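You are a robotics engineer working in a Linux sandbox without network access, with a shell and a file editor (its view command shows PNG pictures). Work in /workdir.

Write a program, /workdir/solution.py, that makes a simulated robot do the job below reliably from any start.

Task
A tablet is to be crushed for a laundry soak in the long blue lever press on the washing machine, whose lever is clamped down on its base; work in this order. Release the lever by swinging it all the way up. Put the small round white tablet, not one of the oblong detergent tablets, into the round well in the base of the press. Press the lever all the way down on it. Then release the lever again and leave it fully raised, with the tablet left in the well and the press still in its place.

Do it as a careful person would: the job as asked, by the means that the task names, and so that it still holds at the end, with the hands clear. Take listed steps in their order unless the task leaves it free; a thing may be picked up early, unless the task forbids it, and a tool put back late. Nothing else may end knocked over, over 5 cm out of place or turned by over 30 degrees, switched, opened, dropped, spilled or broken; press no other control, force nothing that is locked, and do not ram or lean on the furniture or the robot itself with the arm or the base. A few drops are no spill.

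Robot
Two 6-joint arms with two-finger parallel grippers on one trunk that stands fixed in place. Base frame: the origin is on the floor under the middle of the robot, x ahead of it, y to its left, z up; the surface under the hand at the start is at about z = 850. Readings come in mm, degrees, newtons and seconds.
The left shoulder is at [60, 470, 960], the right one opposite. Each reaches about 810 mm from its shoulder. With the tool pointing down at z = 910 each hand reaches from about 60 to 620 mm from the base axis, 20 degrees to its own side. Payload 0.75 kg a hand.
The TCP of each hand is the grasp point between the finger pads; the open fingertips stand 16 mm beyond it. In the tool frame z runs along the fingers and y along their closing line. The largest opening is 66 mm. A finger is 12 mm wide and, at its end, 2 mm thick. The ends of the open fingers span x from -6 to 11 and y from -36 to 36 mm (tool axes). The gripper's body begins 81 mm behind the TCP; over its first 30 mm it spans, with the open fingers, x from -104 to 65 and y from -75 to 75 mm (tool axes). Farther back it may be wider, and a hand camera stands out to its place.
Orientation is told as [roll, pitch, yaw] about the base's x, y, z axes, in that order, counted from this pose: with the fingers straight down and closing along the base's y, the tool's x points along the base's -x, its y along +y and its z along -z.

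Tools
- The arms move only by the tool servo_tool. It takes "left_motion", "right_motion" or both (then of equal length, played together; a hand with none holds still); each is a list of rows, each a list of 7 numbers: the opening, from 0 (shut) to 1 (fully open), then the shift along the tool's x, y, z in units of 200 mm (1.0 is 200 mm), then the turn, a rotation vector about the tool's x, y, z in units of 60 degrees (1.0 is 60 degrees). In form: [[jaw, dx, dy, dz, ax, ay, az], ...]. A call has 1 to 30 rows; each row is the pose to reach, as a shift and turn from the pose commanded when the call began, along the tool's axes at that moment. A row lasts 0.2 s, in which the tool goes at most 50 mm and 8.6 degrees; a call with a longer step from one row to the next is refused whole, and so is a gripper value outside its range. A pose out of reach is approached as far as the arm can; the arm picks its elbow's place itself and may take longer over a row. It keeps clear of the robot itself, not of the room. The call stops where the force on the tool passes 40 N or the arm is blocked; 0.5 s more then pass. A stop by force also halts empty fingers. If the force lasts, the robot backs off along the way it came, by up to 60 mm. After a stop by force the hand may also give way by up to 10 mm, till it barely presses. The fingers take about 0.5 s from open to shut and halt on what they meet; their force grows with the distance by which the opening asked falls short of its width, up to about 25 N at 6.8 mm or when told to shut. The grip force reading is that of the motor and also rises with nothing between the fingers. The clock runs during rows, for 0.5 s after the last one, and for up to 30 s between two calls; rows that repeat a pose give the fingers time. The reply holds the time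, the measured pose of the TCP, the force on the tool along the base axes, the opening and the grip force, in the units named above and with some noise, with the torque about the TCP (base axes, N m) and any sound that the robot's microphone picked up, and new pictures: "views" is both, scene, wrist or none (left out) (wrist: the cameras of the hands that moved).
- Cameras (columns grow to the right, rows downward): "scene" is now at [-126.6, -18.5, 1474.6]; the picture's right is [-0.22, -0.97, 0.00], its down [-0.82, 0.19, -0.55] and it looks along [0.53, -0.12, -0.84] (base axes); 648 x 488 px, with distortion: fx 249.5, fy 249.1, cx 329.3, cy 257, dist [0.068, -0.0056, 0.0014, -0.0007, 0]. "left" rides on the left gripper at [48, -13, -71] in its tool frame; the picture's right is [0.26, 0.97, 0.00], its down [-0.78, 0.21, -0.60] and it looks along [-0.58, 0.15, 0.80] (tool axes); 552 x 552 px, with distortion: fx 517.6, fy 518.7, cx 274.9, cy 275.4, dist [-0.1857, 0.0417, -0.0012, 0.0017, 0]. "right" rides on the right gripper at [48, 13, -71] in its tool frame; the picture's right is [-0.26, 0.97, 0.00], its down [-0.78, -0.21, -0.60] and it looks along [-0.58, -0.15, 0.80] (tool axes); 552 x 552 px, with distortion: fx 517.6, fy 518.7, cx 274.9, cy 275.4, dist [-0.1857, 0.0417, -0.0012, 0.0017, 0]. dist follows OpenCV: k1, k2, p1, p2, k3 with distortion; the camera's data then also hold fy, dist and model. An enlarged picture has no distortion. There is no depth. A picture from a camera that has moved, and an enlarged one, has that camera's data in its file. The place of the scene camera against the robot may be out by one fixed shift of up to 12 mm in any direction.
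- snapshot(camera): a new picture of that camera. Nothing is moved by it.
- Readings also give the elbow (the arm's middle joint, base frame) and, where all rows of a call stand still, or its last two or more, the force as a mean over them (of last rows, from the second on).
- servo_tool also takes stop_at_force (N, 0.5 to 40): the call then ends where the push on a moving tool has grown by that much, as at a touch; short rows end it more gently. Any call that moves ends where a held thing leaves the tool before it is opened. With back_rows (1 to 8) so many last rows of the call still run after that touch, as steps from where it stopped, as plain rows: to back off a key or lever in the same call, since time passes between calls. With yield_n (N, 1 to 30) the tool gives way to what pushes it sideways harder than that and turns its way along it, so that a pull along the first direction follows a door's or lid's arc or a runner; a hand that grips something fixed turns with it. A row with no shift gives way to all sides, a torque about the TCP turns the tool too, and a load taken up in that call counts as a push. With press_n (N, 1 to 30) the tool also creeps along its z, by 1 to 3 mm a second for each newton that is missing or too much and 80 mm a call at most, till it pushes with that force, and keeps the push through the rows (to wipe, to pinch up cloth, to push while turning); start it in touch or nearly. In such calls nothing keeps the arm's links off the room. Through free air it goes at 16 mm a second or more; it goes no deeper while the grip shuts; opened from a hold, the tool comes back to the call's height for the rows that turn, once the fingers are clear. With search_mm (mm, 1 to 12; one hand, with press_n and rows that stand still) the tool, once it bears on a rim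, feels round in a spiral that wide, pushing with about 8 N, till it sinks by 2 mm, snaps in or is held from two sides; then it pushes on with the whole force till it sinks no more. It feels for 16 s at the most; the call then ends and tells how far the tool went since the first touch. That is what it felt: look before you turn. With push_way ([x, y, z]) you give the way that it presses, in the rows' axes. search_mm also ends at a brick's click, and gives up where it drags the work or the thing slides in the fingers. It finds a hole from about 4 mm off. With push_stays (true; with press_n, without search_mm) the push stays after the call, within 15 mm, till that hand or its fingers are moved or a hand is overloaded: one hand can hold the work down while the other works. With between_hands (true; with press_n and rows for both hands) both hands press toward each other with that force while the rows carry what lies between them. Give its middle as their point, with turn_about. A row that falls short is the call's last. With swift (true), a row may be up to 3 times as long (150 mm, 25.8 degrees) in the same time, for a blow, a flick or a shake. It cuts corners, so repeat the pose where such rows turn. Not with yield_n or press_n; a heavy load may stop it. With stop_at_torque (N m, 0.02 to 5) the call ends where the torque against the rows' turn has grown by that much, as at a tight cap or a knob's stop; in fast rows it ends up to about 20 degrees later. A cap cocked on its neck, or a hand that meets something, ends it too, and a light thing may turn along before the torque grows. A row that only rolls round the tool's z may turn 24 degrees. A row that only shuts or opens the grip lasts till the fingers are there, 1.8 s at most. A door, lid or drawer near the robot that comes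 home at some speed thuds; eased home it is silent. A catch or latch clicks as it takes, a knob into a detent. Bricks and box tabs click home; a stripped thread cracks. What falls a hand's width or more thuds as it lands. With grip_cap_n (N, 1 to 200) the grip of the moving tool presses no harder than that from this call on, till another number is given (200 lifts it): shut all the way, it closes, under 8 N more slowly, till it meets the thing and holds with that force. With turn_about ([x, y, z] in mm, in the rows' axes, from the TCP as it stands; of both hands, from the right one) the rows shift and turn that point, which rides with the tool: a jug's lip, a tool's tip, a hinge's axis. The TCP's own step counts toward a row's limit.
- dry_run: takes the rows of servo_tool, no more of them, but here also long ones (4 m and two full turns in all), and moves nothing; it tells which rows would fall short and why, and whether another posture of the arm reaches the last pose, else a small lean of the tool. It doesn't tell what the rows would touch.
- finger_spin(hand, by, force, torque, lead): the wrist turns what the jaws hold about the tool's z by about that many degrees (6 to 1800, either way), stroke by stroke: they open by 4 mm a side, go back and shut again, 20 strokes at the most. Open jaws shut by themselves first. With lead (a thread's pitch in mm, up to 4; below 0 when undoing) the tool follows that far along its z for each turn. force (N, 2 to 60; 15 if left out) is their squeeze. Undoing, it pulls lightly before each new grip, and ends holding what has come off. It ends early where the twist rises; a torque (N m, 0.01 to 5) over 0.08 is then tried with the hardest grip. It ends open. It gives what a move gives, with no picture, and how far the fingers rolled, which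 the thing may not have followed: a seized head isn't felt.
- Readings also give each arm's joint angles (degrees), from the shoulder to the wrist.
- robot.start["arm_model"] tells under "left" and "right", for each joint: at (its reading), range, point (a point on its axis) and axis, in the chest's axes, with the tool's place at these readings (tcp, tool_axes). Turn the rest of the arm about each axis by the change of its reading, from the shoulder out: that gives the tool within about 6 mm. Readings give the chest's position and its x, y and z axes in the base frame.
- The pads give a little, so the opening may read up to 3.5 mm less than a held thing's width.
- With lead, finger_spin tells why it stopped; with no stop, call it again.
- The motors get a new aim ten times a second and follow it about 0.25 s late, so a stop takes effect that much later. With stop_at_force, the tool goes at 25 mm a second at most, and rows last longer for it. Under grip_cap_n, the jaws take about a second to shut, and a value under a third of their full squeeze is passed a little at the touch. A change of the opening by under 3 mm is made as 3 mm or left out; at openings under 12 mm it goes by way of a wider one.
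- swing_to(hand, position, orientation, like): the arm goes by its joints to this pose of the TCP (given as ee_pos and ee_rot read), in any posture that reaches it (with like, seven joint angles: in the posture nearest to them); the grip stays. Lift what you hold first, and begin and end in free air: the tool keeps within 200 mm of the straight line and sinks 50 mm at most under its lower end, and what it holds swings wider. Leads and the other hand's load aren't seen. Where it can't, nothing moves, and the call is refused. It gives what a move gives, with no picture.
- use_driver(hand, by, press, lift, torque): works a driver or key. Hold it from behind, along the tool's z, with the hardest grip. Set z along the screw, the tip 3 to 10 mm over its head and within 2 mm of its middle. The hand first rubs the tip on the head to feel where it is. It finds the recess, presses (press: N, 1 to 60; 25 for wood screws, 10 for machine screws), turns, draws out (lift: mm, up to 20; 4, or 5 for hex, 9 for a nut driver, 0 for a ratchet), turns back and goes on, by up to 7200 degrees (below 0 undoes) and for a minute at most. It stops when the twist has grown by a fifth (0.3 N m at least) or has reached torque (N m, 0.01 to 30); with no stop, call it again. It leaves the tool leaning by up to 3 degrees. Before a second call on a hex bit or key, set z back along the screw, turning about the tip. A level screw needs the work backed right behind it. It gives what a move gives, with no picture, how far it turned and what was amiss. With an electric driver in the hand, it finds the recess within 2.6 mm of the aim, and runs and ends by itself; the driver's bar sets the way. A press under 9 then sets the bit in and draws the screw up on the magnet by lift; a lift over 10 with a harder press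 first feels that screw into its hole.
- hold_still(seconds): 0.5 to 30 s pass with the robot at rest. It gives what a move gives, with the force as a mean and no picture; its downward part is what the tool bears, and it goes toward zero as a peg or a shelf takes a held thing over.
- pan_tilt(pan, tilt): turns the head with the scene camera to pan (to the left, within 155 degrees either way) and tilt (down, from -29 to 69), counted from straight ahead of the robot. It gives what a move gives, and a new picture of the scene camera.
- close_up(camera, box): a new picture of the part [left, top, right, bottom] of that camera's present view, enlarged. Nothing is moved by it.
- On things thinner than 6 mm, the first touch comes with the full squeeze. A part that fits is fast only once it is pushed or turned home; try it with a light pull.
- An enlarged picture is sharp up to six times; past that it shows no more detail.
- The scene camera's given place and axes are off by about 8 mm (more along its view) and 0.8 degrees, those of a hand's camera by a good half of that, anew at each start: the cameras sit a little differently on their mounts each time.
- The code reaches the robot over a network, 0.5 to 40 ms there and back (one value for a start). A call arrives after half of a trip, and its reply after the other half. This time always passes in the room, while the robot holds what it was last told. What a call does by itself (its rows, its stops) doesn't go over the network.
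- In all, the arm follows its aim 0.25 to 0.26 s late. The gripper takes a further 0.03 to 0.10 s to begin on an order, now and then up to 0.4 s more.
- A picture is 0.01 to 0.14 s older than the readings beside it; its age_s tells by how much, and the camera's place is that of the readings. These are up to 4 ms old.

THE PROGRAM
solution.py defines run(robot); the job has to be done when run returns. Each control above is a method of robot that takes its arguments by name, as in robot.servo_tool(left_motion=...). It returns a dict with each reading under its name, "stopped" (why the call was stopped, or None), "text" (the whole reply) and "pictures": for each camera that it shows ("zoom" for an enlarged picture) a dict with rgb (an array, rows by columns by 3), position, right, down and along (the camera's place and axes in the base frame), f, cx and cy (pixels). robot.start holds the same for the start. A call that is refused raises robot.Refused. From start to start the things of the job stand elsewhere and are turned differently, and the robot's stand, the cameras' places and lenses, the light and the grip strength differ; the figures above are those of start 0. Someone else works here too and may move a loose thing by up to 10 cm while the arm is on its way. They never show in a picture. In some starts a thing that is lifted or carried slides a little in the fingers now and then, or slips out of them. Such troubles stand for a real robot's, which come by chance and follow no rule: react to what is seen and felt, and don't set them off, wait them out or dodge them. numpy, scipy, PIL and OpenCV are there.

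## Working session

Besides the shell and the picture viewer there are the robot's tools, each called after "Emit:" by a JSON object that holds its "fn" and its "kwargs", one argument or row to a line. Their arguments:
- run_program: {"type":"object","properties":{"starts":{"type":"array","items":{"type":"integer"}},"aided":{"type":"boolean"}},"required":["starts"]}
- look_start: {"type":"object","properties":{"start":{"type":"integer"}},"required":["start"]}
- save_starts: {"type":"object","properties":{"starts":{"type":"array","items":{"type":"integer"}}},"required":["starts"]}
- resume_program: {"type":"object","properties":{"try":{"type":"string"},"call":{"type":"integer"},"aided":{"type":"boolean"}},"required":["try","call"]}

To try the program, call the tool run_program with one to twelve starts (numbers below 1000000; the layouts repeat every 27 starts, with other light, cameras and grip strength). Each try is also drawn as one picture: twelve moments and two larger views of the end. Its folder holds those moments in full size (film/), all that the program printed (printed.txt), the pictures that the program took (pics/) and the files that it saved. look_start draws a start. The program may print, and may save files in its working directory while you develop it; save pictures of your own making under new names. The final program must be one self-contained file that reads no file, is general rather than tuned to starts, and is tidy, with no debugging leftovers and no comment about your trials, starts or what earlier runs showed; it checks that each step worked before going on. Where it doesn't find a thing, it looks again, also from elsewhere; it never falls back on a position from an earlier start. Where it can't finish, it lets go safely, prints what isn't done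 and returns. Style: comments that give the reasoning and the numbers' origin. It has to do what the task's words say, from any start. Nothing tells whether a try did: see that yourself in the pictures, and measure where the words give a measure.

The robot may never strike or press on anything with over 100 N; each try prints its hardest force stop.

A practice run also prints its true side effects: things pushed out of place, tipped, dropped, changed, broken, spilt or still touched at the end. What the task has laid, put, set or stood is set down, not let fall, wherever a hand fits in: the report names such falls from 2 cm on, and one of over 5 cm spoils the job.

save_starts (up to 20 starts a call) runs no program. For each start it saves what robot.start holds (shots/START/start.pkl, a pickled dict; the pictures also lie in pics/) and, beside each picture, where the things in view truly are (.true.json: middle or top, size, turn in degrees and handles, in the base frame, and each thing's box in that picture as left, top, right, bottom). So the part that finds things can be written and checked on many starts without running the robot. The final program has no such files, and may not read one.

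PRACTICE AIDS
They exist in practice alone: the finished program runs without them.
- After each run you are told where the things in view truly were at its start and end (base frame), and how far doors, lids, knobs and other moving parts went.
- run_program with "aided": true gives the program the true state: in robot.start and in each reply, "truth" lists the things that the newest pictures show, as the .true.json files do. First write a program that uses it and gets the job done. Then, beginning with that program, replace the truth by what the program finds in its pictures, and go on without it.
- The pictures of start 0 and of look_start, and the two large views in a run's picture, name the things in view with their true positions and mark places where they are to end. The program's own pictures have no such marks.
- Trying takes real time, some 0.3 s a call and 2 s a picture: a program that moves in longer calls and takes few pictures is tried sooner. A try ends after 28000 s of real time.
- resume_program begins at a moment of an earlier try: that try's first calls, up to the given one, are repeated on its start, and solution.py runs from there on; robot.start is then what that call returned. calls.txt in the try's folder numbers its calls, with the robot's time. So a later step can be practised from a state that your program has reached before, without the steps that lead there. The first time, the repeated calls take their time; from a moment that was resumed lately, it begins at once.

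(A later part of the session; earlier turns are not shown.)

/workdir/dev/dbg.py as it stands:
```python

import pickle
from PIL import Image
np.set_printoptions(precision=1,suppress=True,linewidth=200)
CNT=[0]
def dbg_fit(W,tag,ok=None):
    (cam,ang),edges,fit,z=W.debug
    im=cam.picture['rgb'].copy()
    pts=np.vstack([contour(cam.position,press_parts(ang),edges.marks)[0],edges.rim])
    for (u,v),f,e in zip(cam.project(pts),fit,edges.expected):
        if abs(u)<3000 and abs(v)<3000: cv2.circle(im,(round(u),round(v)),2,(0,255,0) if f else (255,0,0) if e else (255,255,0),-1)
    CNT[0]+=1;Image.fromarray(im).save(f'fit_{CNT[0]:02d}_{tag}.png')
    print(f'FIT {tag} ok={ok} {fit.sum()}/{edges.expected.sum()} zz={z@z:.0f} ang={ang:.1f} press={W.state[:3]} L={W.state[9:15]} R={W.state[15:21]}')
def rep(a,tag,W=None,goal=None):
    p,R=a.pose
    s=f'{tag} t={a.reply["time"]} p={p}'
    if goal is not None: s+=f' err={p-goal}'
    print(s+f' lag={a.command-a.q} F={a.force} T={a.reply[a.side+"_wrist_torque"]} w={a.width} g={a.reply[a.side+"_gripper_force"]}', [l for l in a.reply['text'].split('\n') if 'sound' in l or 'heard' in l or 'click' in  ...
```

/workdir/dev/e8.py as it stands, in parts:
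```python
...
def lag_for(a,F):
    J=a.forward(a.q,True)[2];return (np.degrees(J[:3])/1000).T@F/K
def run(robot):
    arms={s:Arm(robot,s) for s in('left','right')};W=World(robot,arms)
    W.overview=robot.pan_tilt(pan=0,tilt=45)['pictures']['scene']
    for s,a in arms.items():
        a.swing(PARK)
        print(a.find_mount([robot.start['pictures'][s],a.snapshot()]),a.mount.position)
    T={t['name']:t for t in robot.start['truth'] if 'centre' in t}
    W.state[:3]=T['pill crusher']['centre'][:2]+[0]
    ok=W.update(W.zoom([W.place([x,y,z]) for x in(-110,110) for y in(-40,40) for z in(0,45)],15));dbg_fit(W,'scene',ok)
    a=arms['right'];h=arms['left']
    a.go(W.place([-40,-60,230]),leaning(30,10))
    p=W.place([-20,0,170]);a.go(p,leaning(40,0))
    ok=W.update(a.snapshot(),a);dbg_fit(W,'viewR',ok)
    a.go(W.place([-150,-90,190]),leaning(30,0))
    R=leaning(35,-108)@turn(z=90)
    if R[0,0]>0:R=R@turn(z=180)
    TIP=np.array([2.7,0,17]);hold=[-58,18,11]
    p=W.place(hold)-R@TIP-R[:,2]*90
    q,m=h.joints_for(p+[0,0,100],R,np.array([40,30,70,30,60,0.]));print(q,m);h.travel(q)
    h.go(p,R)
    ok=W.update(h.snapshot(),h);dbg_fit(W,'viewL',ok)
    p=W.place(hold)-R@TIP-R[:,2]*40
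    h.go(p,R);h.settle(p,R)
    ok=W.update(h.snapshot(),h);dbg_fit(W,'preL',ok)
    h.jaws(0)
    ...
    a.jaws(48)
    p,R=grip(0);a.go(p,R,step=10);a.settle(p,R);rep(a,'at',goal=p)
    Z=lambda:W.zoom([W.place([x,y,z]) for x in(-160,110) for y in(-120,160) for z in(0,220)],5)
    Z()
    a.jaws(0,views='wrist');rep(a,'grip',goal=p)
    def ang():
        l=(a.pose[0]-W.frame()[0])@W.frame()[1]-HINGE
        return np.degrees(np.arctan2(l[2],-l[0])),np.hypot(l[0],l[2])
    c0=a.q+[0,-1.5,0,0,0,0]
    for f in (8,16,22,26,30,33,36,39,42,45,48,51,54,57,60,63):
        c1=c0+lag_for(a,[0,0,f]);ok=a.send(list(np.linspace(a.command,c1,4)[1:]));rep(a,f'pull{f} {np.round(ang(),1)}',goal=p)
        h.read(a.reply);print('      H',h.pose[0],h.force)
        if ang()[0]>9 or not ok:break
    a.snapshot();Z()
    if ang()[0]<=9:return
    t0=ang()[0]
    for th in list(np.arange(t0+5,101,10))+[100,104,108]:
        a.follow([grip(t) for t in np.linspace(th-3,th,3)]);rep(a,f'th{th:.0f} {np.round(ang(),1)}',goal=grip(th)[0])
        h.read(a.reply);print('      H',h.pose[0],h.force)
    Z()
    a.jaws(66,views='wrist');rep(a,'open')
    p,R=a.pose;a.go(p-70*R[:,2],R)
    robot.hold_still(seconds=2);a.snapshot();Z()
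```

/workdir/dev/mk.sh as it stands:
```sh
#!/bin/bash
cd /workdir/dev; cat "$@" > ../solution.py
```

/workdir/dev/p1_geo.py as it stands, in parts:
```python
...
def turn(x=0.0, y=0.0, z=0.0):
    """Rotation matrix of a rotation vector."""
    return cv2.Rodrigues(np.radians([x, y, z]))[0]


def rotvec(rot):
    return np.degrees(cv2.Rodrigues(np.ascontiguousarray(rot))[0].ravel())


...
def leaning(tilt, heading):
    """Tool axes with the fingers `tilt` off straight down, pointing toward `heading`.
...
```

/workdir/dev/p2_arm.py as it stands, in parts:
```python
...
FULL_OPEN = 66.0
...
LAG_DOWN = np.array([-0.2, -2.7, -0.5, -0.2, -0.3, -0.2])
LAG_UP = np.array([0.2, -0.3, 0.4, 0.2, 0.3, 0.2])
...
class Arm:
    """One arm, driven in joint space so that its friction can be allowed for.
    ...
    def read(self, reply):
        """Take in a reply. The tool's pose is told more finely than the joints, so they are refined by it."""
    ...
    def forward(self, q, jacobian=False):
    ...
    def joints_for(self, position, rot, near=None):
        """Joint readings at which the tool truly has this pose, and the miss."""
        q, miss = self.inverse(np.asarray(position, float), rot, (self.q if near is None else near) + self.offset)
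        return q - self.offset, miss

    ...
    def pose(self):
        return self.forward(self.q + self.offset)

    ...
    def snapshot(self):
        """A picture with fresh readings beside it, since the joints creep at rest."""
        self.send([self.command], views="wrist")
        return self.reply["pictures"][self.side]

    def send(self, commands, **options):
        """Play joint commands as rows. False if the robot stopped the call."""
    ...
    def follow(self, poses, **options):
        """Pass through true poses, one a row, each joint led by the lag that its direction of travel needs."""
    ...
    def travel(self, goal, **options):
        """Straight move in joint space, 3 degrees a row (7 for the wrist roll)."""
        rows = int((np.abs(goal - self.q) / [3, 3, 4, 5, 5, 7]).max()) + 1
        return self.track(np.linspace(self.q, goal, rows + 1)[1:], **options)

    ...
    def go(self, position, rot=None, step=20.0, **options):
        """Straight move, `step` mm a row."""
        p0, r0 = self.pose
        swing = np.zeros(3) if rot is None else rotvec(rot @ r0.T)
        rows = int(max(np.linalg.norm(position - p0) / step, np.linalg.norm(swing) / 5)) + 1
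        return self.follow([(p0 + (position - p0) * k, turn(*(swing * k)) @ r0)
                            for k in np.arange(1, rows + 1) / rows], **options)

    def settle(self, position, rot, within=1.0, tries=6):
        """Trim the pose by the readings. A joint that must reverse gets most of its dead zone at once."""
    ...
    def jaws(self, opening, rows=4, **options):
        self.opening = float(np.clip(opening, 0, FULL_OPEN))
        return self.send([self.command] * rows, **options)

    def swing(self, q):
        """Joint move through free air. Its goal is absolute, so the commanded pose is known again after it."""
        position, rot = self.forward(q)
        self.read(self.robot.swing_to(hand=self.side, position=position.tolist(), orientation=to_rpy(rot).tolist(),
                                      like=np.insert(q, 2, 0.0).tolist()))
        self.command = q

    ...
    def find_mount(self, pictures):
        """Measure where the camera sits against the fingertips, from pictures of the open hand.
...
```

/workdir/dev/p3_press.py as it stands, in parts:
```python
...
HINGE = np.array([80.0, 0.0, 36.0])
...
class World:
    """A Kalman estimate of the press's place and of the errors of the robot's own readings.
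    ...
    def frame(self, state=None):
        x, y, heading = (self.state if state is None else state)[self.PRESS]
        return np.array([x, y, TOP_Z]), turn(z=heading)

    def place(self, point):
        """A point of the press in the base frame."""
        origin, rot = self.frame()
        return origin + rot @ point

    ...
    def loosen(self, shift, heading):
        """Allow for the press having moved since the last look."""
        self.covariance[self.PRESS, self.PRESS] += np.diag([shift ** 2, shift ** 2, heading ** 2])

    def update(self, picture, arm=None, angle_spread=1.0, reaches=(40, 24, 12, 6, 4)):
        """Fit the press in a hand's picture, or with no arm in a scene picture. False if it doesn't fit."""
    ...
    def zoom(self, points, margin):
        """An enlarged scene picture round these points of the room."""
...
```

```bash
cd /workdir/dev; python3 - <<'EOF'
s=open('e8.py').read()
s=s.replace("leaning(35,-108)","leaning(44,-108)").replace("hold=[-58,18,11]","hold=[-60,13,11]")
i=s.index("    c0=a.q+[0,-1.5");j=s.index("    a.snapshot();Z()\n    if")
s=s[:i]+"""    for f in (38,46,54,62,70):
        ca=a.q+[0,-1.5,0,0,0,0];ch=h.q+[0,-1.5,0,0,0,0]
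        both(robot,{h:[ch+lag_for(h,[0,0,-22])]*3,a:[a.command,ca+lag_for(a,[0,0,10]),ca+lag_for(a,[0,0,20])]});rep(a,f'pre {np.round(ang(),1)}',goal=p);rep(h,'   H')
        st=both(robot,{h:[ch+lag_for(h,[0,0,-f*.95])]*3,a:[ca+lag_for(a,[0,0,f])]*3});print(st);rep(a,f'tug{f} {np.round(ang(),1)}',goal=p);rep(h,'   H')
        if ang()[0]>9:break
    ch=h.q+[0,-1.5,0,0,0,0];h.send([ch+lag_for(h,[0,0,-22])]*3)
"""+s[j:]
s=s.replace("    if ang()[0]<=9:return","    if ang()[0]<=9:\n        a.jaws(50);return")
s=s.replace("def run(robot):","""def both(robot,paths,**o):
    kw={}
    for a,cs in paths.items():
        p0,r0=a.forward(a.command)
        kw[a.side+'_motion']=np.array([[a.opening/FULL_OPEN,*((p-p0)@r0/200),*(rotvec(r0.T@r)/60)] for p,r in map(a.forward,cs)]).tolist()
    r=robot.servo_tool(swift=True,**kw,**o)
    for a,cs in paths.items():
        a.read(r);a.command=cs[-1]
        if r['stopped']:a.command=a.q+[0,-1.5,0,0,0,0]-lag_for(a,a.force*[0,0,1])
    return r['stopped']
def run(robot):""")
open('e9.py','w').write(s)
EOF
./mk.sh p1_geo.py p2_arm.py p3_press.py dbg.py e9.py
```

```text
(no output)
```

Emit:
{"fn": "run_program", "kwargs": {
  "starts": [0],
  "aided": true
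}}

```text
start 0: the program ran to its end; ended at 99 s after 73 calls; force stops 4, the hardest at 60 N; side effects: pill crusher was pushed out of place; pill crusher is still touched; picture: runs/015_start0/film.png
truly, at the start (base frame, mm): crusher lever middle [396.0, 0.0, 885.0], turned to 0.0 degrees (shut -100.0, open 0.0); tablet middle [389.0, -120.0, 879.0], turned 90.0 degrees; pill crusher top [429.0, 0.0, 863.0], turned -90.0 degrees; gall soap bar middle [389.0, -120.0, 863.0], turned 90.0 degrees; button middle [409.0, 100.0, 852.0], turned 90.0 degrees; pill crusher middle [399.0, 0.0, 872.0], turned -90.0 degrees; sponge middle [500.0, -280.0, 866.0]; washing machine program dial middle [299.0, -65.0, 776.0], turned to -0.0 degrees (shut 0.0, open 315.0); washing machine power button middle [307.0, -220.0, 760.0], slid to -0.0 (shut 0.0, open 2.0); washing machine soap drawer middle [390.0, 116.0, 770.0], slid to 0.0 (shut 0.0, open 200.0); bottle cap middle [659.0, 20.0, 1063.0], turned -90.0 degrees; dosing cup middle [559.0, 140.0, 880.0], turned 90.0 degrees; washing machine start button middle [307.0, -325.0, 760.0], slid to -0.0 (shut 0.0, open 2.0); tumble dryer start button middle [287.0, 305.0, 760.0], slid to -0.0 (shut 0.0, open 2.0)
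truly, at the end (base frame, mm): crusher lever middle [518.0, 26.0, 966.0], turned to -76.9 degrees (shut -100.0, open 0.0); pill crusher top [488.0, 23.0, 863.0], turned -85.0 degrees; button middle [409.0, 100.0, 852.0], turned 90.0 degrees; pill crusher middle [458.0, 20.0, 872.0], turned -85.0 degrees; washing machine soap drawer middle [390.0, 116.0, 770.0], slid to 0.0 (shut 0.0, open 200.0); washing machine program dial middle [299.0, -65.0, 776.0], turned to -0.0 degrees (shut 0.0, open 315.0); gall soap bar middle [389.0, -120.0, 863.0], turned 90.0 degrees; dosing cup middle [559.0, 140.0, 880.0], turned 90.0 degrees; bottle cap middle [659.0, 20.0, 1063.0], turned -90.0 degrees; laundry liquid bottle middle [659.0, 20.0, 959.0], turned -90.0 degrees; tumble dryer start button middle [287.0, 305.0, 760.0], slid to -0.0 (shut 0.0, open 2.0); washing machine power button middle [307.0, -220.0, 760.0], slid to -0.0 (shut 0.0, open 2.0); detergent tablet middle [658.0, -170.0, 861.0], turned 108.0 degrees; sponge middle [500.0, -280.0, 866.0]; cleaning cloth middle [468.0, 402.0, 853.0], its own corners [[579.0, 288.0, 854.0], [584.0, 505.0, 853.0], [364.0, 512.0, 854.0], [359.0, 294.0, 853.0]], 100% lying open; detergent tablet middle [700.0, -170.0, 861.0], turned 96.0 degrees
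truly, parts that move: crusher lever turns from -100 (shut) to 0 (open) degrees: 0 at the start, -77 to 0 on the way, -76.9 at the end; washing machine program dial turns from 0 (shut) to 315 (open) degrees: -0 at the start, -0 to -0 on the way, -0 at the end; washing machine power button slides from 0 (shut) to 2 (open) mm: -0 at the start, -0 to -0 on the way, -0 at the end; washing machine soap drawer slides from 0 (shut) to 200 (open) mm: 0 at the start, 0 to 0 on the way, 0 at the end; washing machine start button slides from 0 (shut) to 2 (open) mm: -0 at the start, -0 to -0 on the way, -0 at the end; tumble dryer start button slides from 0 (shut) to 2 (open) mm: -0 at the start, -0 to -0 on the way, -0 at the end; spray bottle trigger turns from 0 (shut) to 20 (open) degrees: -0 at the start, -0 to -0 on the way, -0 at the end; washer tap turns from 0 (shut) to 90 (open) degrees: 90 at the start, 90 to 90 on the way, 90 at the end
74. ] [  0.5 -10.8  19.1]
th29 [ 18.  178.9] t=77.9 p=[313.2   2.9 941.4] err=[-15.2   3.1 -32.3] lag=[-1.2 -4.8 -1.8 -2.7  1.5  0.5] F=[  0.9  10.9 -29.7] T=[0.52, 0.79, 0.59] w=29.7 g=25.5 
      H [350.3  35.3 874.1] [ 0.8 -9.1 19.2]
th39 [ 26.6 174.1] t=79.2 p=[327.7   7.2 963.8] err=[-18.3   7.6 -35.4] lag=[-1.6 -5.2 -1.3 -3.3  1.3  0.6] F=[ -2.1  23.2 -24.8] T=[0.0, 0.75, -0.1] w=29.7 g=25.0 
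      H [355.8  38.8 873.8] [ 3.6 -6.7 19.2]
th49 [ 34.8 168.7] t=80.6 p=[344.8   9.6 982.2] err=[-22.9  10.1 -39.2] lag=[-2.  -3.5 -2.1 -3.7  1.1 -0.2] F=[-10.8  -2.8 -23.3] T=[0.07, 0.69, -0.26] w=29.7 g=25.5 
      H [361.   41.9 873.7] [ 5.5 -3.5 19.1]
th59 [ 47.1 167.2] t=81.9 p=[ 369.6   11.2 1008.6] err=[-23.3  12.  -30.8] lag=[-2.2 -1.5 -2.  -3.7  0.9 -0.7] F=[-17.8 -21.  -17.5] T=[0.2, 0.68, -0.23] w=29.7 g=24.8 
      H [363.8  43.5 874.1] [ 6.6 -2.  18. ]
th69 [ 58.3 166.4] t=83.2 p=[ 395.9   14.7 1027.5] err=[-25.1  15.7 -25.2] lag=[-2.6 -1.1 -1.6 -3.8  0.6 -0. ] F=[-22.9 -24.2 -13.4] T=[0.05, 0.64, -0.3] w=29.7 g=25.5 
      H [368.1  46.1 873.8] [ 9.6 -0.5 19.1]
th79 [ 69.7 164.6] t=84.6 p=[ 426.5   17.1 1040.4] err=[-24.4  18.4 -20.6] lag=[-2.7 -1.  -1.1 -3.3  0.5  0.2] F=[-20.8 -17.2 -10. ] T=[0.0, 0.62, -0.16] w=29.7 g=25.1 
      H [371.  48. 874.] [10.   1.  18.8]
th89 [ 81.1 163.7] t=85.9 p=[ 458.2   18.1 1047.8] err=[-23.5  19.6 -16.2] lag=[-2.7 -0.5 -1.5 -2.8  0.9  0.1] F=[-20.5 -17.4  -8.7] T=[0.03, 0.53, -0.26] w=29.4 g=24.9 
      H [371.7  48.8 874. ] [ 9.1 -0.1 16.8]
th99 [ 92.3 165.8] t=87.2 p=[ 490.1   20.  1051.7] err=[-22.5  21.9  -9.9] lag=[-2.7 -0.3 -1.2 -1.6  0.9 -0.3] F=[-25.  -21.4  -5.6] T=[0.12, 0.28, 0.1] w=29.4 g=24.7 
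      H [371.6  48.8 874. ] [11.   0.7 18.8]
th100 [ 93.2 166. ] t=88.6 p=[ 492.7   19.  1051.8] err=[-22.4  20.8  -9.3] lag=[-2.7 -0.1 -1.3 -2.1  0.9 -0. ] F=[-24.7 -19.6  -5.1] T=[0.05, 0.3, -0.34] w=29.4 g=25.2 
      H [371.   48.3 873.8] [ 6.1  1.9 17.7]
th104 [ 96.3 166.9] t=89.9 p=[ 501.7   22.2 1051.9] err=[-25.6  24.1  -6.6] lag=[-3.1 -0.  -0.9 -2.2  0.6  0.3] F=[-29.1 -24.2  -2.6] T=[0.03, 0.8, 0.17] w=29.4 g=25.2 
      H [373.5  49.9 874. ] [10.1  2.6 18.1]
th108 [100.9 169.9] t=91.2 p=[ 515.7   22.2 1052.8] err=[-23.5  24.2  -2.2] lag=[-3.  -0.1 -0.4 -1.5  0.5  0.8] F=[-24.2 -16.3  -2. ] T=[-0.09, 0.19, -0.05] w=29.4 g=24.8 
      H [376.7  52.1 873.9] [10.3  5.3 18.8]
open t=93.6 p=[ 515.5   22.4 1052.7] lag=[-3.  -0.2 -0.3 -1.6  0.4  1.8] F=[-3.  -7.5 -1.4] T=[-0.32, 0.04, 0.81] w=66.0 g=0.0
```

```bash
cd /workdir; cat runs/015_start0/printed.txt | tail -n +7 | cut -c1-220 | head -40
```

```text
FIT preL ok=True 95/102 zz=0 ang=0.1 press=[403.9  -0.3  -0.4] L=[-0.  -0.2 -0.  -0.4 -0.9  1.8] R=[-0.6 -0.1 -0.1 -1.2 -0.4  3.2]
above t=46.8 p=[352.1  29.8 881.3] err=[-0.3 -0.3  0.9] lag=[-0.2 -0.6 -0.8  0.2  0.2 -0.3] F=[-12.    8.7   0.2] T=[-0.08, -0.17, 0.24] w=0.0 g=17.3 
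touch t=48.3 p=[349.6  23.9 873.8] err=[-0.6  0.4  0.6] lag=[ 0.4  0.2 -1.1 -0.2 -0.2  0.2] F=[-11.1  13.1   5.6] T=[0.07, 0.23, -0.28] w=0.0 g=18.1 
hold10 t=49.2 p=[349.7  23.7 873.7] err=[-0.5  0.2  0.5] lag=[ 0.  -0.2  0.6 -1.   0.  -0.1] F=[ 10.4 -11.1   6.8] T=[-0.23, -0.02, 0.13] w=0.0 g=17.2 
hold20 t=50.2 p=[349.1  24.6 873.7] err=[-1.1  1.1  0.5] lag=[ 0.   1.4  0.8 -1.9  0.1  0.1] F=[ 13.3 -12.2  19. ] T=[-0.04, 0.32, -0.33] w=0.0 g=17.5 
hold26 t=51.1 p=[349.2  24.7 873.7] err=[-1.   1.2  0.5] lag=[ 0.   2.2  1.2 -2.4  0.1  0.1] F=[ 13.2 -12.6  24.3] T=[-0.09, 0.27, -0.32] w=0.0 g=17.7 
pre t=54.4 p=[278.4   1.  929.3] err=[-0.3  0.4  0.4] lag=[-0.3 -0.2 -0.7 -0.2 -0.3 -0.1] F=[ -3.  -10.5   1.6] T=[-0.27, 0.17, -0.2] w=66.0 g=0.0 
FIT pre ok=True 35/44 zz=2 ang=-0.2 press=[403.3  -0.9  -0.5] L=[ 0.1 -0.2 -0.  -0.4 -0.9  1.8] R=[-0.5 -0.1 -0.2 -1.4 -0.2  3.3]
at t=60.8 p=[305.    0.4 887. ] err=[-0.3  0.4  0. ] lag=[ 0.2 -0.3 -0.5 -0.3 -0.1 -0. ] F=[ -4.4 -17.    0.5] T=[0.29, -0.11, 0.18] w=48.0 g=0.1 
grip t=62.4 p=[305.2   0.  886.9] err=[-0.1  0.  -0.1] lag=[ 0.2 -0.3 -0.6 -0.2 -0.2 -0.1] F=[-1.  -1.2  6.7] T=[-0.34, 0.17, -0.3] w=29.4 g=25.0 
pre [  0.5 178.8] t=63.7 p=[304.5   0.3 887.4] err=[-0.8  0.3  0.4] lag=[-0.  -4.1 -1.2 -1.6  0.   0.1] F=[  0.6   4.2 -18.7] T=[-0.11, 0.26, -0.04] w=29.4 g=24.6 
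   H t=63.7 p=[348.   25.7 873.6] lag=[ 0.1  1.6  1.  -2.  -0.1  0. ] F=[ 2.5 -4.6 19.5] T=[-0.28, -0.08, 0.3] w=0.0 g=17.2 
None
tug38 [  1.3 178.3] t=64.9 p=[305.1   2.  889.9] err=[-0.2  2.   2.9] lag=[-0.1 -6.6 -1.9 -2.6 -0.1 -0. ] F=[ -0.5   7.8 -30. ] T=[0.24, 0.63, -0.06] w=29.4 g=25.2 
   H t=64.9 p=[348.7  27.4 873.8] lag=[ 0.3  3.6  1.8 -2.9 -0.5 -0. ] F=[ 3.5 -1.4 34.6] T=[-0.45, 0.09, 0.18] w=0.0 g=17.7 
pre [  1.3 178.4] t=66.0 p=[305.    2.3 890.1] err=[-0.3  2.3  3.1] lag=[-0.  -4.2 -1.2 -1.4  0.  -0.1] F=[ -0.3  -5.1 -23. ] T=[0.4, 0.06, 0.28] w=29.4 g=24.9 
   H t=66.0 p=[348.6  27.5 873.9] lag=[ 0.   1.5  1.3 -1.9 -0.1  0.2] F=[ 4.2 -5.8 20.9] T=[-0.17, -0.24, 0.06] w=0.0 g=17.8 
stopped in row 3 (left hand): the force on the tool passed its limit at 49 N (the readings are from after the stop); the commanded pose is now the measured one
tug46 [  3.2 177.6] t=67.0 p=[306.    4.4 895.8] err=[0.7 4.4 8.8] lag=[ 0.  -1.1  0.2  0.2 -0.   0. ] F=[0.8 3.8 2.8] T=[-0.16, -0.05, -0.11] w=29.4 g=25.4 
   H t=67.0 p=[349.3  29.  873.6] lag=[ 0.  -1.3  0.1 -0.1 -0.   0. ] F=[-0.1  1.5  1.2] T=[0.01, -0.29, 0.12] w=0.0 g=17.2 
pre [  3.3 177.6] t=68.2 p=[306.    4.7 896.1] err=[0.7 4.7 9.1] lag=[-0.  -4.2 -1.2 -1.5 -0.  -0. ] F=[ -0.1   3.  -18.1] T=[-0.25, 0.03, -0.27] w=29.4 g=25.2 
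   H t=68.2 p=[349.4  29.5 873.8] lag=[ 0.1  1.5  1.3 -1.8 -0.1  0. ] F=[ 6.6 -8.  19.7] T=[-0.06, -0.23, 0.18] w=0.0 g=17.2 
stopped in row 3 (left hand): the force on the tool passed its limit at 48 N (the readings are from after the stop); the commanded pose is now the measured one
tug54 [  5.9 174.2] t=69.1 p=[310.1   8.7 903.9] err=[ 4.8  8.7 16.9] lag=[ 0.  -0.6  0.4  0.5  0.   0. ] F=[ 4.3 13.6  6.4] T=[-0.17, -0.37, -0.12] w=29.4 g=24.9 
   H t=69.1 p=[353.1  33.2 873.6] lag=[ 0.  -1.3  0.1 -0.1 -0.   0. ] F=[-1.6  3.5  1.3] T=[0.01, -0.27, 0.17] w=0.0 g=17.1 
pre [  6.  174.3] t=70.2 p=[310.    8.7 904.2] err=[ 4.7  8.7 17.2] lag=[ 0.  -4.2 -1.3 -1.5  0.1 -0. ] F=[  2.6   8.6 -18.7] T=[-0.35, 0.2, -0.1] w=29.4 g=24.9 
   H t=70.2 p=[353.1  33.4 873.8] lag=[ 0.   1.4  1.4 -1.7 -0.2  0. ] F=[ 3.  -1.3 21.3] T=[-0.04, -0.29, 0.21] w=0.0 g=17.6 
stopped in row 3 (left hand): the force on the tool passed its limit at 45 N (the readings are from after the stop); the commanded pose is now the measured one
tug62 [  7.7 171.5] t=71.2 p=[313.4  10.5 909. ] err=[ 8.1 10.5 22. ] lag=[ 0.  -0.7  0.4  0.5  0.   0. ] F=[ 3.1 16.   5.9] T=[-0.32, -0.17, -0.27] w=29.4 g=24.9 
   H t=71.2 p=[355.6  35.5 873.5] lag=[ 0.  -0.2  0.6 -0.8 -0.   0. ] F=[ 7.1 -1.9 10. ] T=[0.03, -0.16, 0.01] w=0.0 g=17.2 
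pre [  7.9 171.8] t=72.3 p=[313.2  10.4 909.5] err=[ 7.9 10.4 22.5] lag=[-0.  -4.2 -1.3 -1.6 -0.   0.2] F=[ -2.2  -6.1 -23.6] T=[0.17, 0.09, 0.15] w=29.4 g=25.0 
   H t=72.3 p=[355.4  35.4 873.8] lag=[-0.   1.5  1.3 -1.8 -0.1  0.1] F=[ 2.7 -0.7 12.8] T=[-0.03, -0.2, 0.17] w=0.0 g=17.0 
stopped in row 3 (left hand): the force on the tool passed its limit at 60 N (the readings are from after the stop); the commanded pose is now the measured one
tug70 [ 14.3 167.4] t=73.3 p=[321.2  15.8 927.2] err=[15.9 15.8 40.2] lag=[ 0.  -0.2  0.6  0.8  0.   0. ] F=[ 5.3 17.5  9.1] T=[-0.32, 0.0, -0.46] w=29.4 g=25.7 
   H t=73.3 p=[360.2  40.9 874.1] lag=[ 0.  -1.3  0.1 -0.1 -0.   0. ] F=[3.2 0.2 1.3] T=[0.03, 0.06, -0.12] w=0.0 g=17.6 
th19 [ 13.1 181.2] t=76.6 p=[306.8   4.  927.1] err=[ -8.7   4.1 -18.4] lag=[-0.3 -4.  -1.1 -1.8  1.9  0.7] F=[  8.6  25.1 -22.5] T=[0.55, 0.52, 0.47] w=29.7 g=25.0 
      H [347.6  33.8 874. ] [  0.5 -10.8  19.1]
th29 [ 18.  178.9] t=77.9 p=[313.2   2.9 941.4] err=[-15.2   3.1 -32.3] lag=[-1.2 -4.8 -1.8 -2.7  1.5  0.5] F=[  0.9  10.9 -29.7] T=[0.52, 0.79, 0.59] w=29.7 g=25.5 
      H [350.3  35.3 874.1] [ 0.8 -9.1 19.2]
th39 [ 26.6 174.1] t=79.2 p=[327.7   7.2 963.8] err=[-18.3   7.6 -35.4] lag=[-1.6 -5.2 -1.3 -3.3  1.3  0.6] F=[ -2.1  23.2 -24.8] T=[0.0, 0.75, -0.1] w=29.7 g=25.0 
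```

```bash
cd /workdir/dev; cat > e10.py <<'EOF'
PARK=np.array([25,-10,85,0,75,-140.])
K=np.array([2.5,3.4,4.7,.9,2.0,1e9]);MID=(LAG_DOWN+LAG_UP)/2
def give(a,q,F):
    return np.degrees(a.forward(q,True)[2][:3]).T@F/1000/K
def both(robot,paths,**o):
    kw={}
    for a,cs in paths.items():
        p0,r0=a.forward(a.command)
        kw[a.side+'_motion']=np.array([[a.opening/FULL_OPEN,*((p-p0)@r0/200),*(rotvec(r0.T@r)/60)] for p,r in map(a.forward,cs)]).tolist()
    r=robot.servo_tool(swift=True,**kw,**o)
    for a,cs in paths.items():
        a.read(r);a.command=cs[-1]
        if r['stopped']:a.command=a.q+MID
    if r['stopped']:print('STOP',r['stopped'][:80])
    return not r['stopped']
LOG=[]
def run(robot):
    arms={s:Arm(robot,s) for s in('left','right')};W=World(robot,arms)
    W.overview=robot.pan_tilt(pan=0,tilt=45)['pictures']['scene']
    for s,a in arms.items():
        a.swing(PARK);a.find_mount([robot.start['pictures'][s],a.snapshot()])
    T={t['name']:t for t in robot.start['truth'] if 'centre' in t}
    W.state[:3]=T['pill crusher']['centre'][:2]+[0]
    ok=W.update(W.zoom([W.place([x,y,z]) for x in(-110,110) for y in(-40,40) for z in(0,45)],15));dbg_fit(W,'scene',ok)
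    a=arms['right'];h=arms['left']
    a.go(W.place([-40,-60,230]),leaning(30,10))
    p=W.place([-20,0,170]);a.go(p,leaning(40,0))
    ok=W.update(a.snapshot(),a);dbg_fit(W,'viewR',ok)
    def grip(th,r=178):
        return W.place(HINGE+turn(y=th)@[-r,0,1]),leaning(33+.5*th,W.state[2])
    if 1:
        a.go(*grip(20))
        for th in range(30,101,10):
            a.follow([grip(t) for t in np.linspace(th-10,th,4)[1:]]);LOG.append(('free',th,a.q.copy(),a.command.copy(),a.force,a.reply['right_wrist_torque']));rep(a,f'free{th}',goal=grip(th)[0])
    a.go(W.place([-150,-90,190]),leaning(30,0))
    R=leaning(44,-108)@turn(z=90)
    if R[0,0]>0:R=R@turn(z=180)
    TIP=np.array([2.7,0,17]);hold=[-60,13,11]
    p=W.place(hold)-R@TIP-R[:,2]*90
    q,m=h.joints_for(p+[0,0,100],R,np.array([40,30,70,30,60,0.]));h.travel(q)
    h.go(p,R)
    ok=W.update(h.snapshot(),h);dbg_fit(W,'viewL',ok)
    p=W.place(hold)-R@TIP-R[:,2]*40
    h.go(p,R);h.settle(p,R)
    ok=W.update(h.snapshot(),h);dbg_fit(W,'preL',ok)
    h.jaws(0)
    p=W.place(hold)-R@TIP-R[:,2]*10
    h.go(p,R,step=10);h.settle(p,R)
    p=W.place(hold)-R@TIP
    h.go(p+R[:,2]*2,R,step=4);qh=h.q.copy()
    h.send([qh+MID+give(h,qh,[0,0,-12])]*2);rep(h,'hold',goal=p);qh=h.q.copy();ph=h.pose[0]
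    p,R=grip(0);pp=p-50*R[:,2]
    a.go(pp,R);a.settle(pp,R)
    ok=W.update(a.snapshot(),a);dbg_fit(W,'pre',ok)
    a.jaws(48)
    p,R=grip(0);a.go(p,R,step=10);a.settle(p,R,1.5);rep(a,'at',goal=p)
    a.jaws(0)
    def ang():
        l=(a.pose[0]-W.frame()[0])@W.frame()[1]-HINGE
        return np.degrees(np.arctan2(l[2],-l[0])),np.hypot(l[0],l[2])
    f=16;bias=np.zeros(6);th=0;lag=MID.copy();hb=np.zeros(3);q=a.q
    for k in range(24):
        new=min(th+(4 if k<3 else 8),102);ca=[];ch=[]
        for t in np.linspace(th,new,4)[1:]:
            qq=a.joints_for(*grip(t),q)[0];lag=np.clip(lag+10*(qq-q),LAG_DOWN,LAG_UP);q=qq
            tang=turn(y=t)@[0,0,1.];rad=turn(y=t)@[1.,0,0]
            ca.append(q+lag+bias+give(a,q,f*tang+6*np.sin(np.radians(t))*rad))
            ch.append(qh+MID+give(h,qh,hb+[-.5*f*tang[0],0,-27]))
        ok=both(robot,{a:ca+ca[-1:],h:ch+ch[-1:]},views='wrist' if k%2 else 'none');th=new
        LOG.append(('load',th,a.q.copy(),a.command.copy(),a.force,a.reply['right_wrist_torque']))
        LOG.append(('hold',th,h.q.copy(),h.command.copy(),h.force,a.reply['left_wrist_torque']))
        rep(a,f'th{th:.0f} {np.round(ang(),1)} f={f:.1f} b={bias}',goal=grip(th)[0]);rep(h,f'     H hb={hb}',goal=ph)
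        if ok:
            d=q-a.q;g=give(a,q,tang);w=K*[1,1,1,1,1,0];df=(g*w)@d/((g*w)@g)
            f+=.8*df;bias+=.4*(d-g*df)*[1,1,1,1,1,0]
            hb[:2]=np.clip(hb[:2]+.3*(ph-h.pose[0])[:2],-8,8)
        else:
            th=ang()[0];q=a.q
        if k%2:
            st=W.state.copy(),W.covariance.copy();W.loosen(6,3);W.angle=ang()[0]
            ok=W.update(a.reply['pictures']['left'],h,angle_spread=4);dbg_fit(W,'hold',ok)
            W.state,W.covariance=st
            for s_,x in arms.items():x.offset=W.state[W.OFFSETS[s_]]
        if th>=102:break
    pickle.dump(LOG,open('LOG.pkl','wb'))
    both(robot,{a:[a.q+MID]*3,h:[h.command]*3})
    a.jaws(66,views='wrist');rep(a,'open')
    p,R=a.pose;a.go(p-70*R[:,2],R)
    W.zoom([W.place([x,y,z]) for x in(-160,110) for y in(-120,160) for z in(0,220)],5)
EOF
./mk.sh p1_geo.py p2_arm.py p3_press.py dbg.py e10.py
```

```text
(no output)
```

Emit:
{"fn": "run_program", "kwargs": {
  "starts": [0],
  "aided": true
}}

```text
start 0: the program ran to its end; ended at 113 s after 78 calls; force stops 21, the hardest at 40 N; side effects: none; picture: runs/016_start0/film.png
truly, at the start (base frame, mm): crusher lever middle [396.0, 0.0, 885.0], turned to 0.0 degrees (shut -100.0, open 0.0); tablet middle [389.0, -120.0, 879.0], turned 90.0 degrees; pill crusher top [429.0, 0.0, 863.0], turned -90.0 degrees; gall soap bar middle [389.0, -120.0, 863.0], turned 90.0 degrees; button middle [409.0, 100.0, 852.0], turned 90.0 degrees; pill crusher middle [399.0, 0.0, 872.0], turned -90.0 degrees; sponge middle [500.0, -280.0, 866.0]; washing machine program dial middle [299.0, -65.0, 776.0], turned to -0.0 degrees (shut 0.0, open 315.0); washing machine power button middle [307.0, -220.0, 760.0], slid to -0.0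 (shut 0.0, open 2.0); washing machine soap drawer middle [390.0, 116.0, 770.0], slid to 0.0 (shut 0.0, open 200.0); bottle cap middle [659.0, 20.0, 1063.0], turned -90.0 degrees; dosing cup middle [559.0, 140.0, 880.0], turned 90.0 degrees; washing machine start button middle [307.0, -325.0, 760.0], slid to -0.0 (shut 0.0, open 2.0); tumble dryer start button middle [287.0, 305.0, 760.0], slid to -0.0 (shut 0.0, open 2.0)
truly, at the end (base frame, mm): crusher lever middle [412.0, 2.0, 923.0], turned to -27.0 degrees (shut -100.0, open 0.0); tablet middle [389.0, -120.0, 879.0], turned 90.0 degrees; pill crusher middle [406.0, 2.0, 872.0], turned -91.0 degrees; washing machine soap drawer middle [390.0, 116.0, 770.0], slid to 0.0 (shut 0.0, open 200.0); washing machine program dial middle [299.0, -65.0, 776.0], turned to -0.0 degrees (shut 0.0, open 315.0); gall soap bar middle [389.0, -120.0, 863.0], turned 90.0 degrees; dosing cup middle [559.0, 140.0, 880.0], turned 90.0 degrees; washing machine power button middle [307.0, -220.0, 760.0], slid to -0.0 (shut 0.0, open 2.0); tumble dryer start button middle [287.0, 305.0, 760.0], slid to -0.0 (shut 0.0, open 2.0); laundry liquid bottle middle [659.0, 20.0, 959.0], turned -90.0 degrees; sponge middle [500.0, -280.0, 866.0]; bottle cap middle [659.0, 20.0, 1063.0], turned -90.0 degrees; detergent tablet middle [658.0, -170.0, 861.0], turned 108.0 degrees; washing machine start button middle [307.0, -325.0, 760.0], slid to -0.0 (shut 0.0, open 2.0); cleaning cloth middle [468.0, 402.0, 853.0], its own corners [[579.0, 288.0, 854.0], [584.0, 505.0, 853.0], [364.0, 512.0, 854.0], [359.0, 294.0, 853.0]], 100% lying open; tablet tub middle [679.0, -200.0, 872.0], turned 90.0 degrees
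truly, parts that move: crusher lever turns from -100 (shut) to 0 (open) degrees: 0 at the start, -27 to 0 on the way, -27 at the end; washing machine program dial turns from 0 (shut) to 315 (open) degrees: -0 at the start, -0 to -0 on the way, -0 at the end; washing machine power button slides from 0 (shut) to 2 (open) mm: -0 at the start, -0 to -0 on the way, -0 at the end; washing machine soap drawer slides from 0 (shut) to 200 (open) mm: 0 at the start, 0 to 0 on the way, 0 at the end; washing machine start button slides from 0 (shut) to 2 (open) mm: -0 at the start, -0 to -0 on the way, -0 at the end; tumble dryer start button slides from 0 (shut) to 2 (open) mm: -0 at the start, -0 to -0 on the way, -0 at the end; spray bottle trigger turns from 0 (shut) to 20 (open) degrees: -0 at the start, -0 to -0 on the way, -0 at the end; washer tap turns from 0 (shut) to 90 (open) degrees: 90 at the start, 90 to 90 on the way, 90 at the end
=[-0.1 -1.   0. ] t=102.4 p=[353.4  26.  874. ] err=[ 4.3  2.5 -0.2] lag=[ 0.  -1.5 -0.   0.   0.   0. ] F=[-0.3  1.2  0.2] T=[0.02, -0.16, 0.04] w=0.0 g=17.3 
FIT hold ok=False 20/70 zz=1 ang=17.8 press=[404.1  -0.2  -0.4] L=[-0.  -0.2 -0.1 -0.6 -0.9  2. ] R=[-0.6 -0.  -0.3 -1.4 -0.5  3.3]
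STOP stopped in row 4 (right hand): the force on the tool passed its limit at 40 N (t
th26 [ 20.9 170. ] f=26.5 b=[ 0.1 -0.5  0.5  0.6 -0.   0. ] t=104.1 p=[325.3   2.3 946.7] err=[  1.    2.  -17.8] lag=[ 0.  -1.5 -0.   0.   0.   0. ] F=[0.4 8.  3.4] T=[-0.09, -0.36, -0.09] w=29.4 g=25.2 
     H hb=[-0.1 -1.   0. ] t=104.1 p=[353.8  26.8 874.3] err=[4.7 3.3 0.1] lag=[ 0.  -1.5 -0.   0.   0.   0. ] F=[-1.4 -0.2  0. ] T=[0.03, -0.09, -0.05] w=0.0 g=17.3 
STOP stopped in row 3 (right hand): the force on the tool passed its limit at 40 N (t
th29 [ 21.6 170.1] f=26.5 b=[ 0.1 -0.5  0.5  0.6 -0.   0. ] t=105.2 p=[325.9   2.1 948.6] err=[ -2.8   1.8 -24.4] lag=[ 0.  -1.5 -0.   0.   0.   0. ] F=[1.3 5.8 3. ] T=[-0.04, 0.1, -0.05] w=29.4 g=24.7 
     H hb=[-0.1 -1.   0. ] t=105.2 p=[353.6  26.7 874.2] err=[ 4.5  3.2 -0. ] lag=[ 0.  -1.5 -0.   0.   0.   0. ] F=[1.3 0.3 0.3] T=[0.01, -0.08, -0.03] w=0.0 g=17.2 
FIT hold ok=False 20/65 zz=2 ang=21.6 press=[404.1  -0.2  -0.4] L=[-0.  -0.2 -0.1 -0.6 -0.9  2. ] R=[-0.6 -0.  -0.3 -1.4 -0.5  3.3]
STOP stopped in row 3 (right hand): the force on the tool passed its limit at 40 N (t
th30 [ 21.6 169.9] f=26.5 b=[ 0.1 -0.5  0.5  0.6 -0.   0. ] t=106.6 p=[326.2   1.9 948.6] err=[ -3.6   1.6 -26.2] lag=[ 0.  -1.5 -0.   0.   0.   0. ] F=[-1.  -2.8 -1.2] T=[0.33, -0.2, 0.19] w=29.4 g=25.2 
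     H hb=[-0.1 -1.   0. ] t=106.6 p=[353.6  26.7 874.3] err=[4.5 3.2 0.1] lag=[ 0.  -1.5 -0.   0.   0.   0. ] F=[0.4 1.  1. ] T=[0.03, -0.11, 0.0] w=0.0 g=17.8 
STOP stopped in row 4 (right hand): the force on the tool passed its limit at 40 N (t
th30 [ 26.9 169.2] f=26.5 b=[ 0.1 -0.5  0.5  0.6 -0.   0. ] t=108.0 p=[333.2   2.7 962.6] err=[  3.4   2.4 -12.3] lag=[ 0.  -1.5 -0.   0.   0.   0. ] F=[1.7 7.9 2.4] T=[0.04, 0.01, 0.05] w=29.4 g=24.7 
     H hb=[-0.1 -1.   0. ] t=108.0 p=[353.8  26.6 874.4] err=[4.7 3.1 0.2] lag=[ 0.  -1.5 -0.   0.   0.   0. ] F=[0.4 0.5 1.9] T=[0.04, -0.13, -0.08] w=0.0 g=17.2 
FIT hold ok=False 20/60 zz=3 ang=26.9 press=[404.1  -0.2  -0.4] L=[-0.  -0.2 -0.1 -0.6 -0.9  2. ] R=[-0.6 -0.  -0.3 -1.4 -0.5  3.3]
open t=111.1 p=[333.1   1.6 962.2] lag=[ 0.  -1.5 -0.1 -0.2 -0.3  0.1] F=[-0.6 -4.6  0.1] T=[0.2, -0.02, 0.27] w=65.4 g=0.1
```

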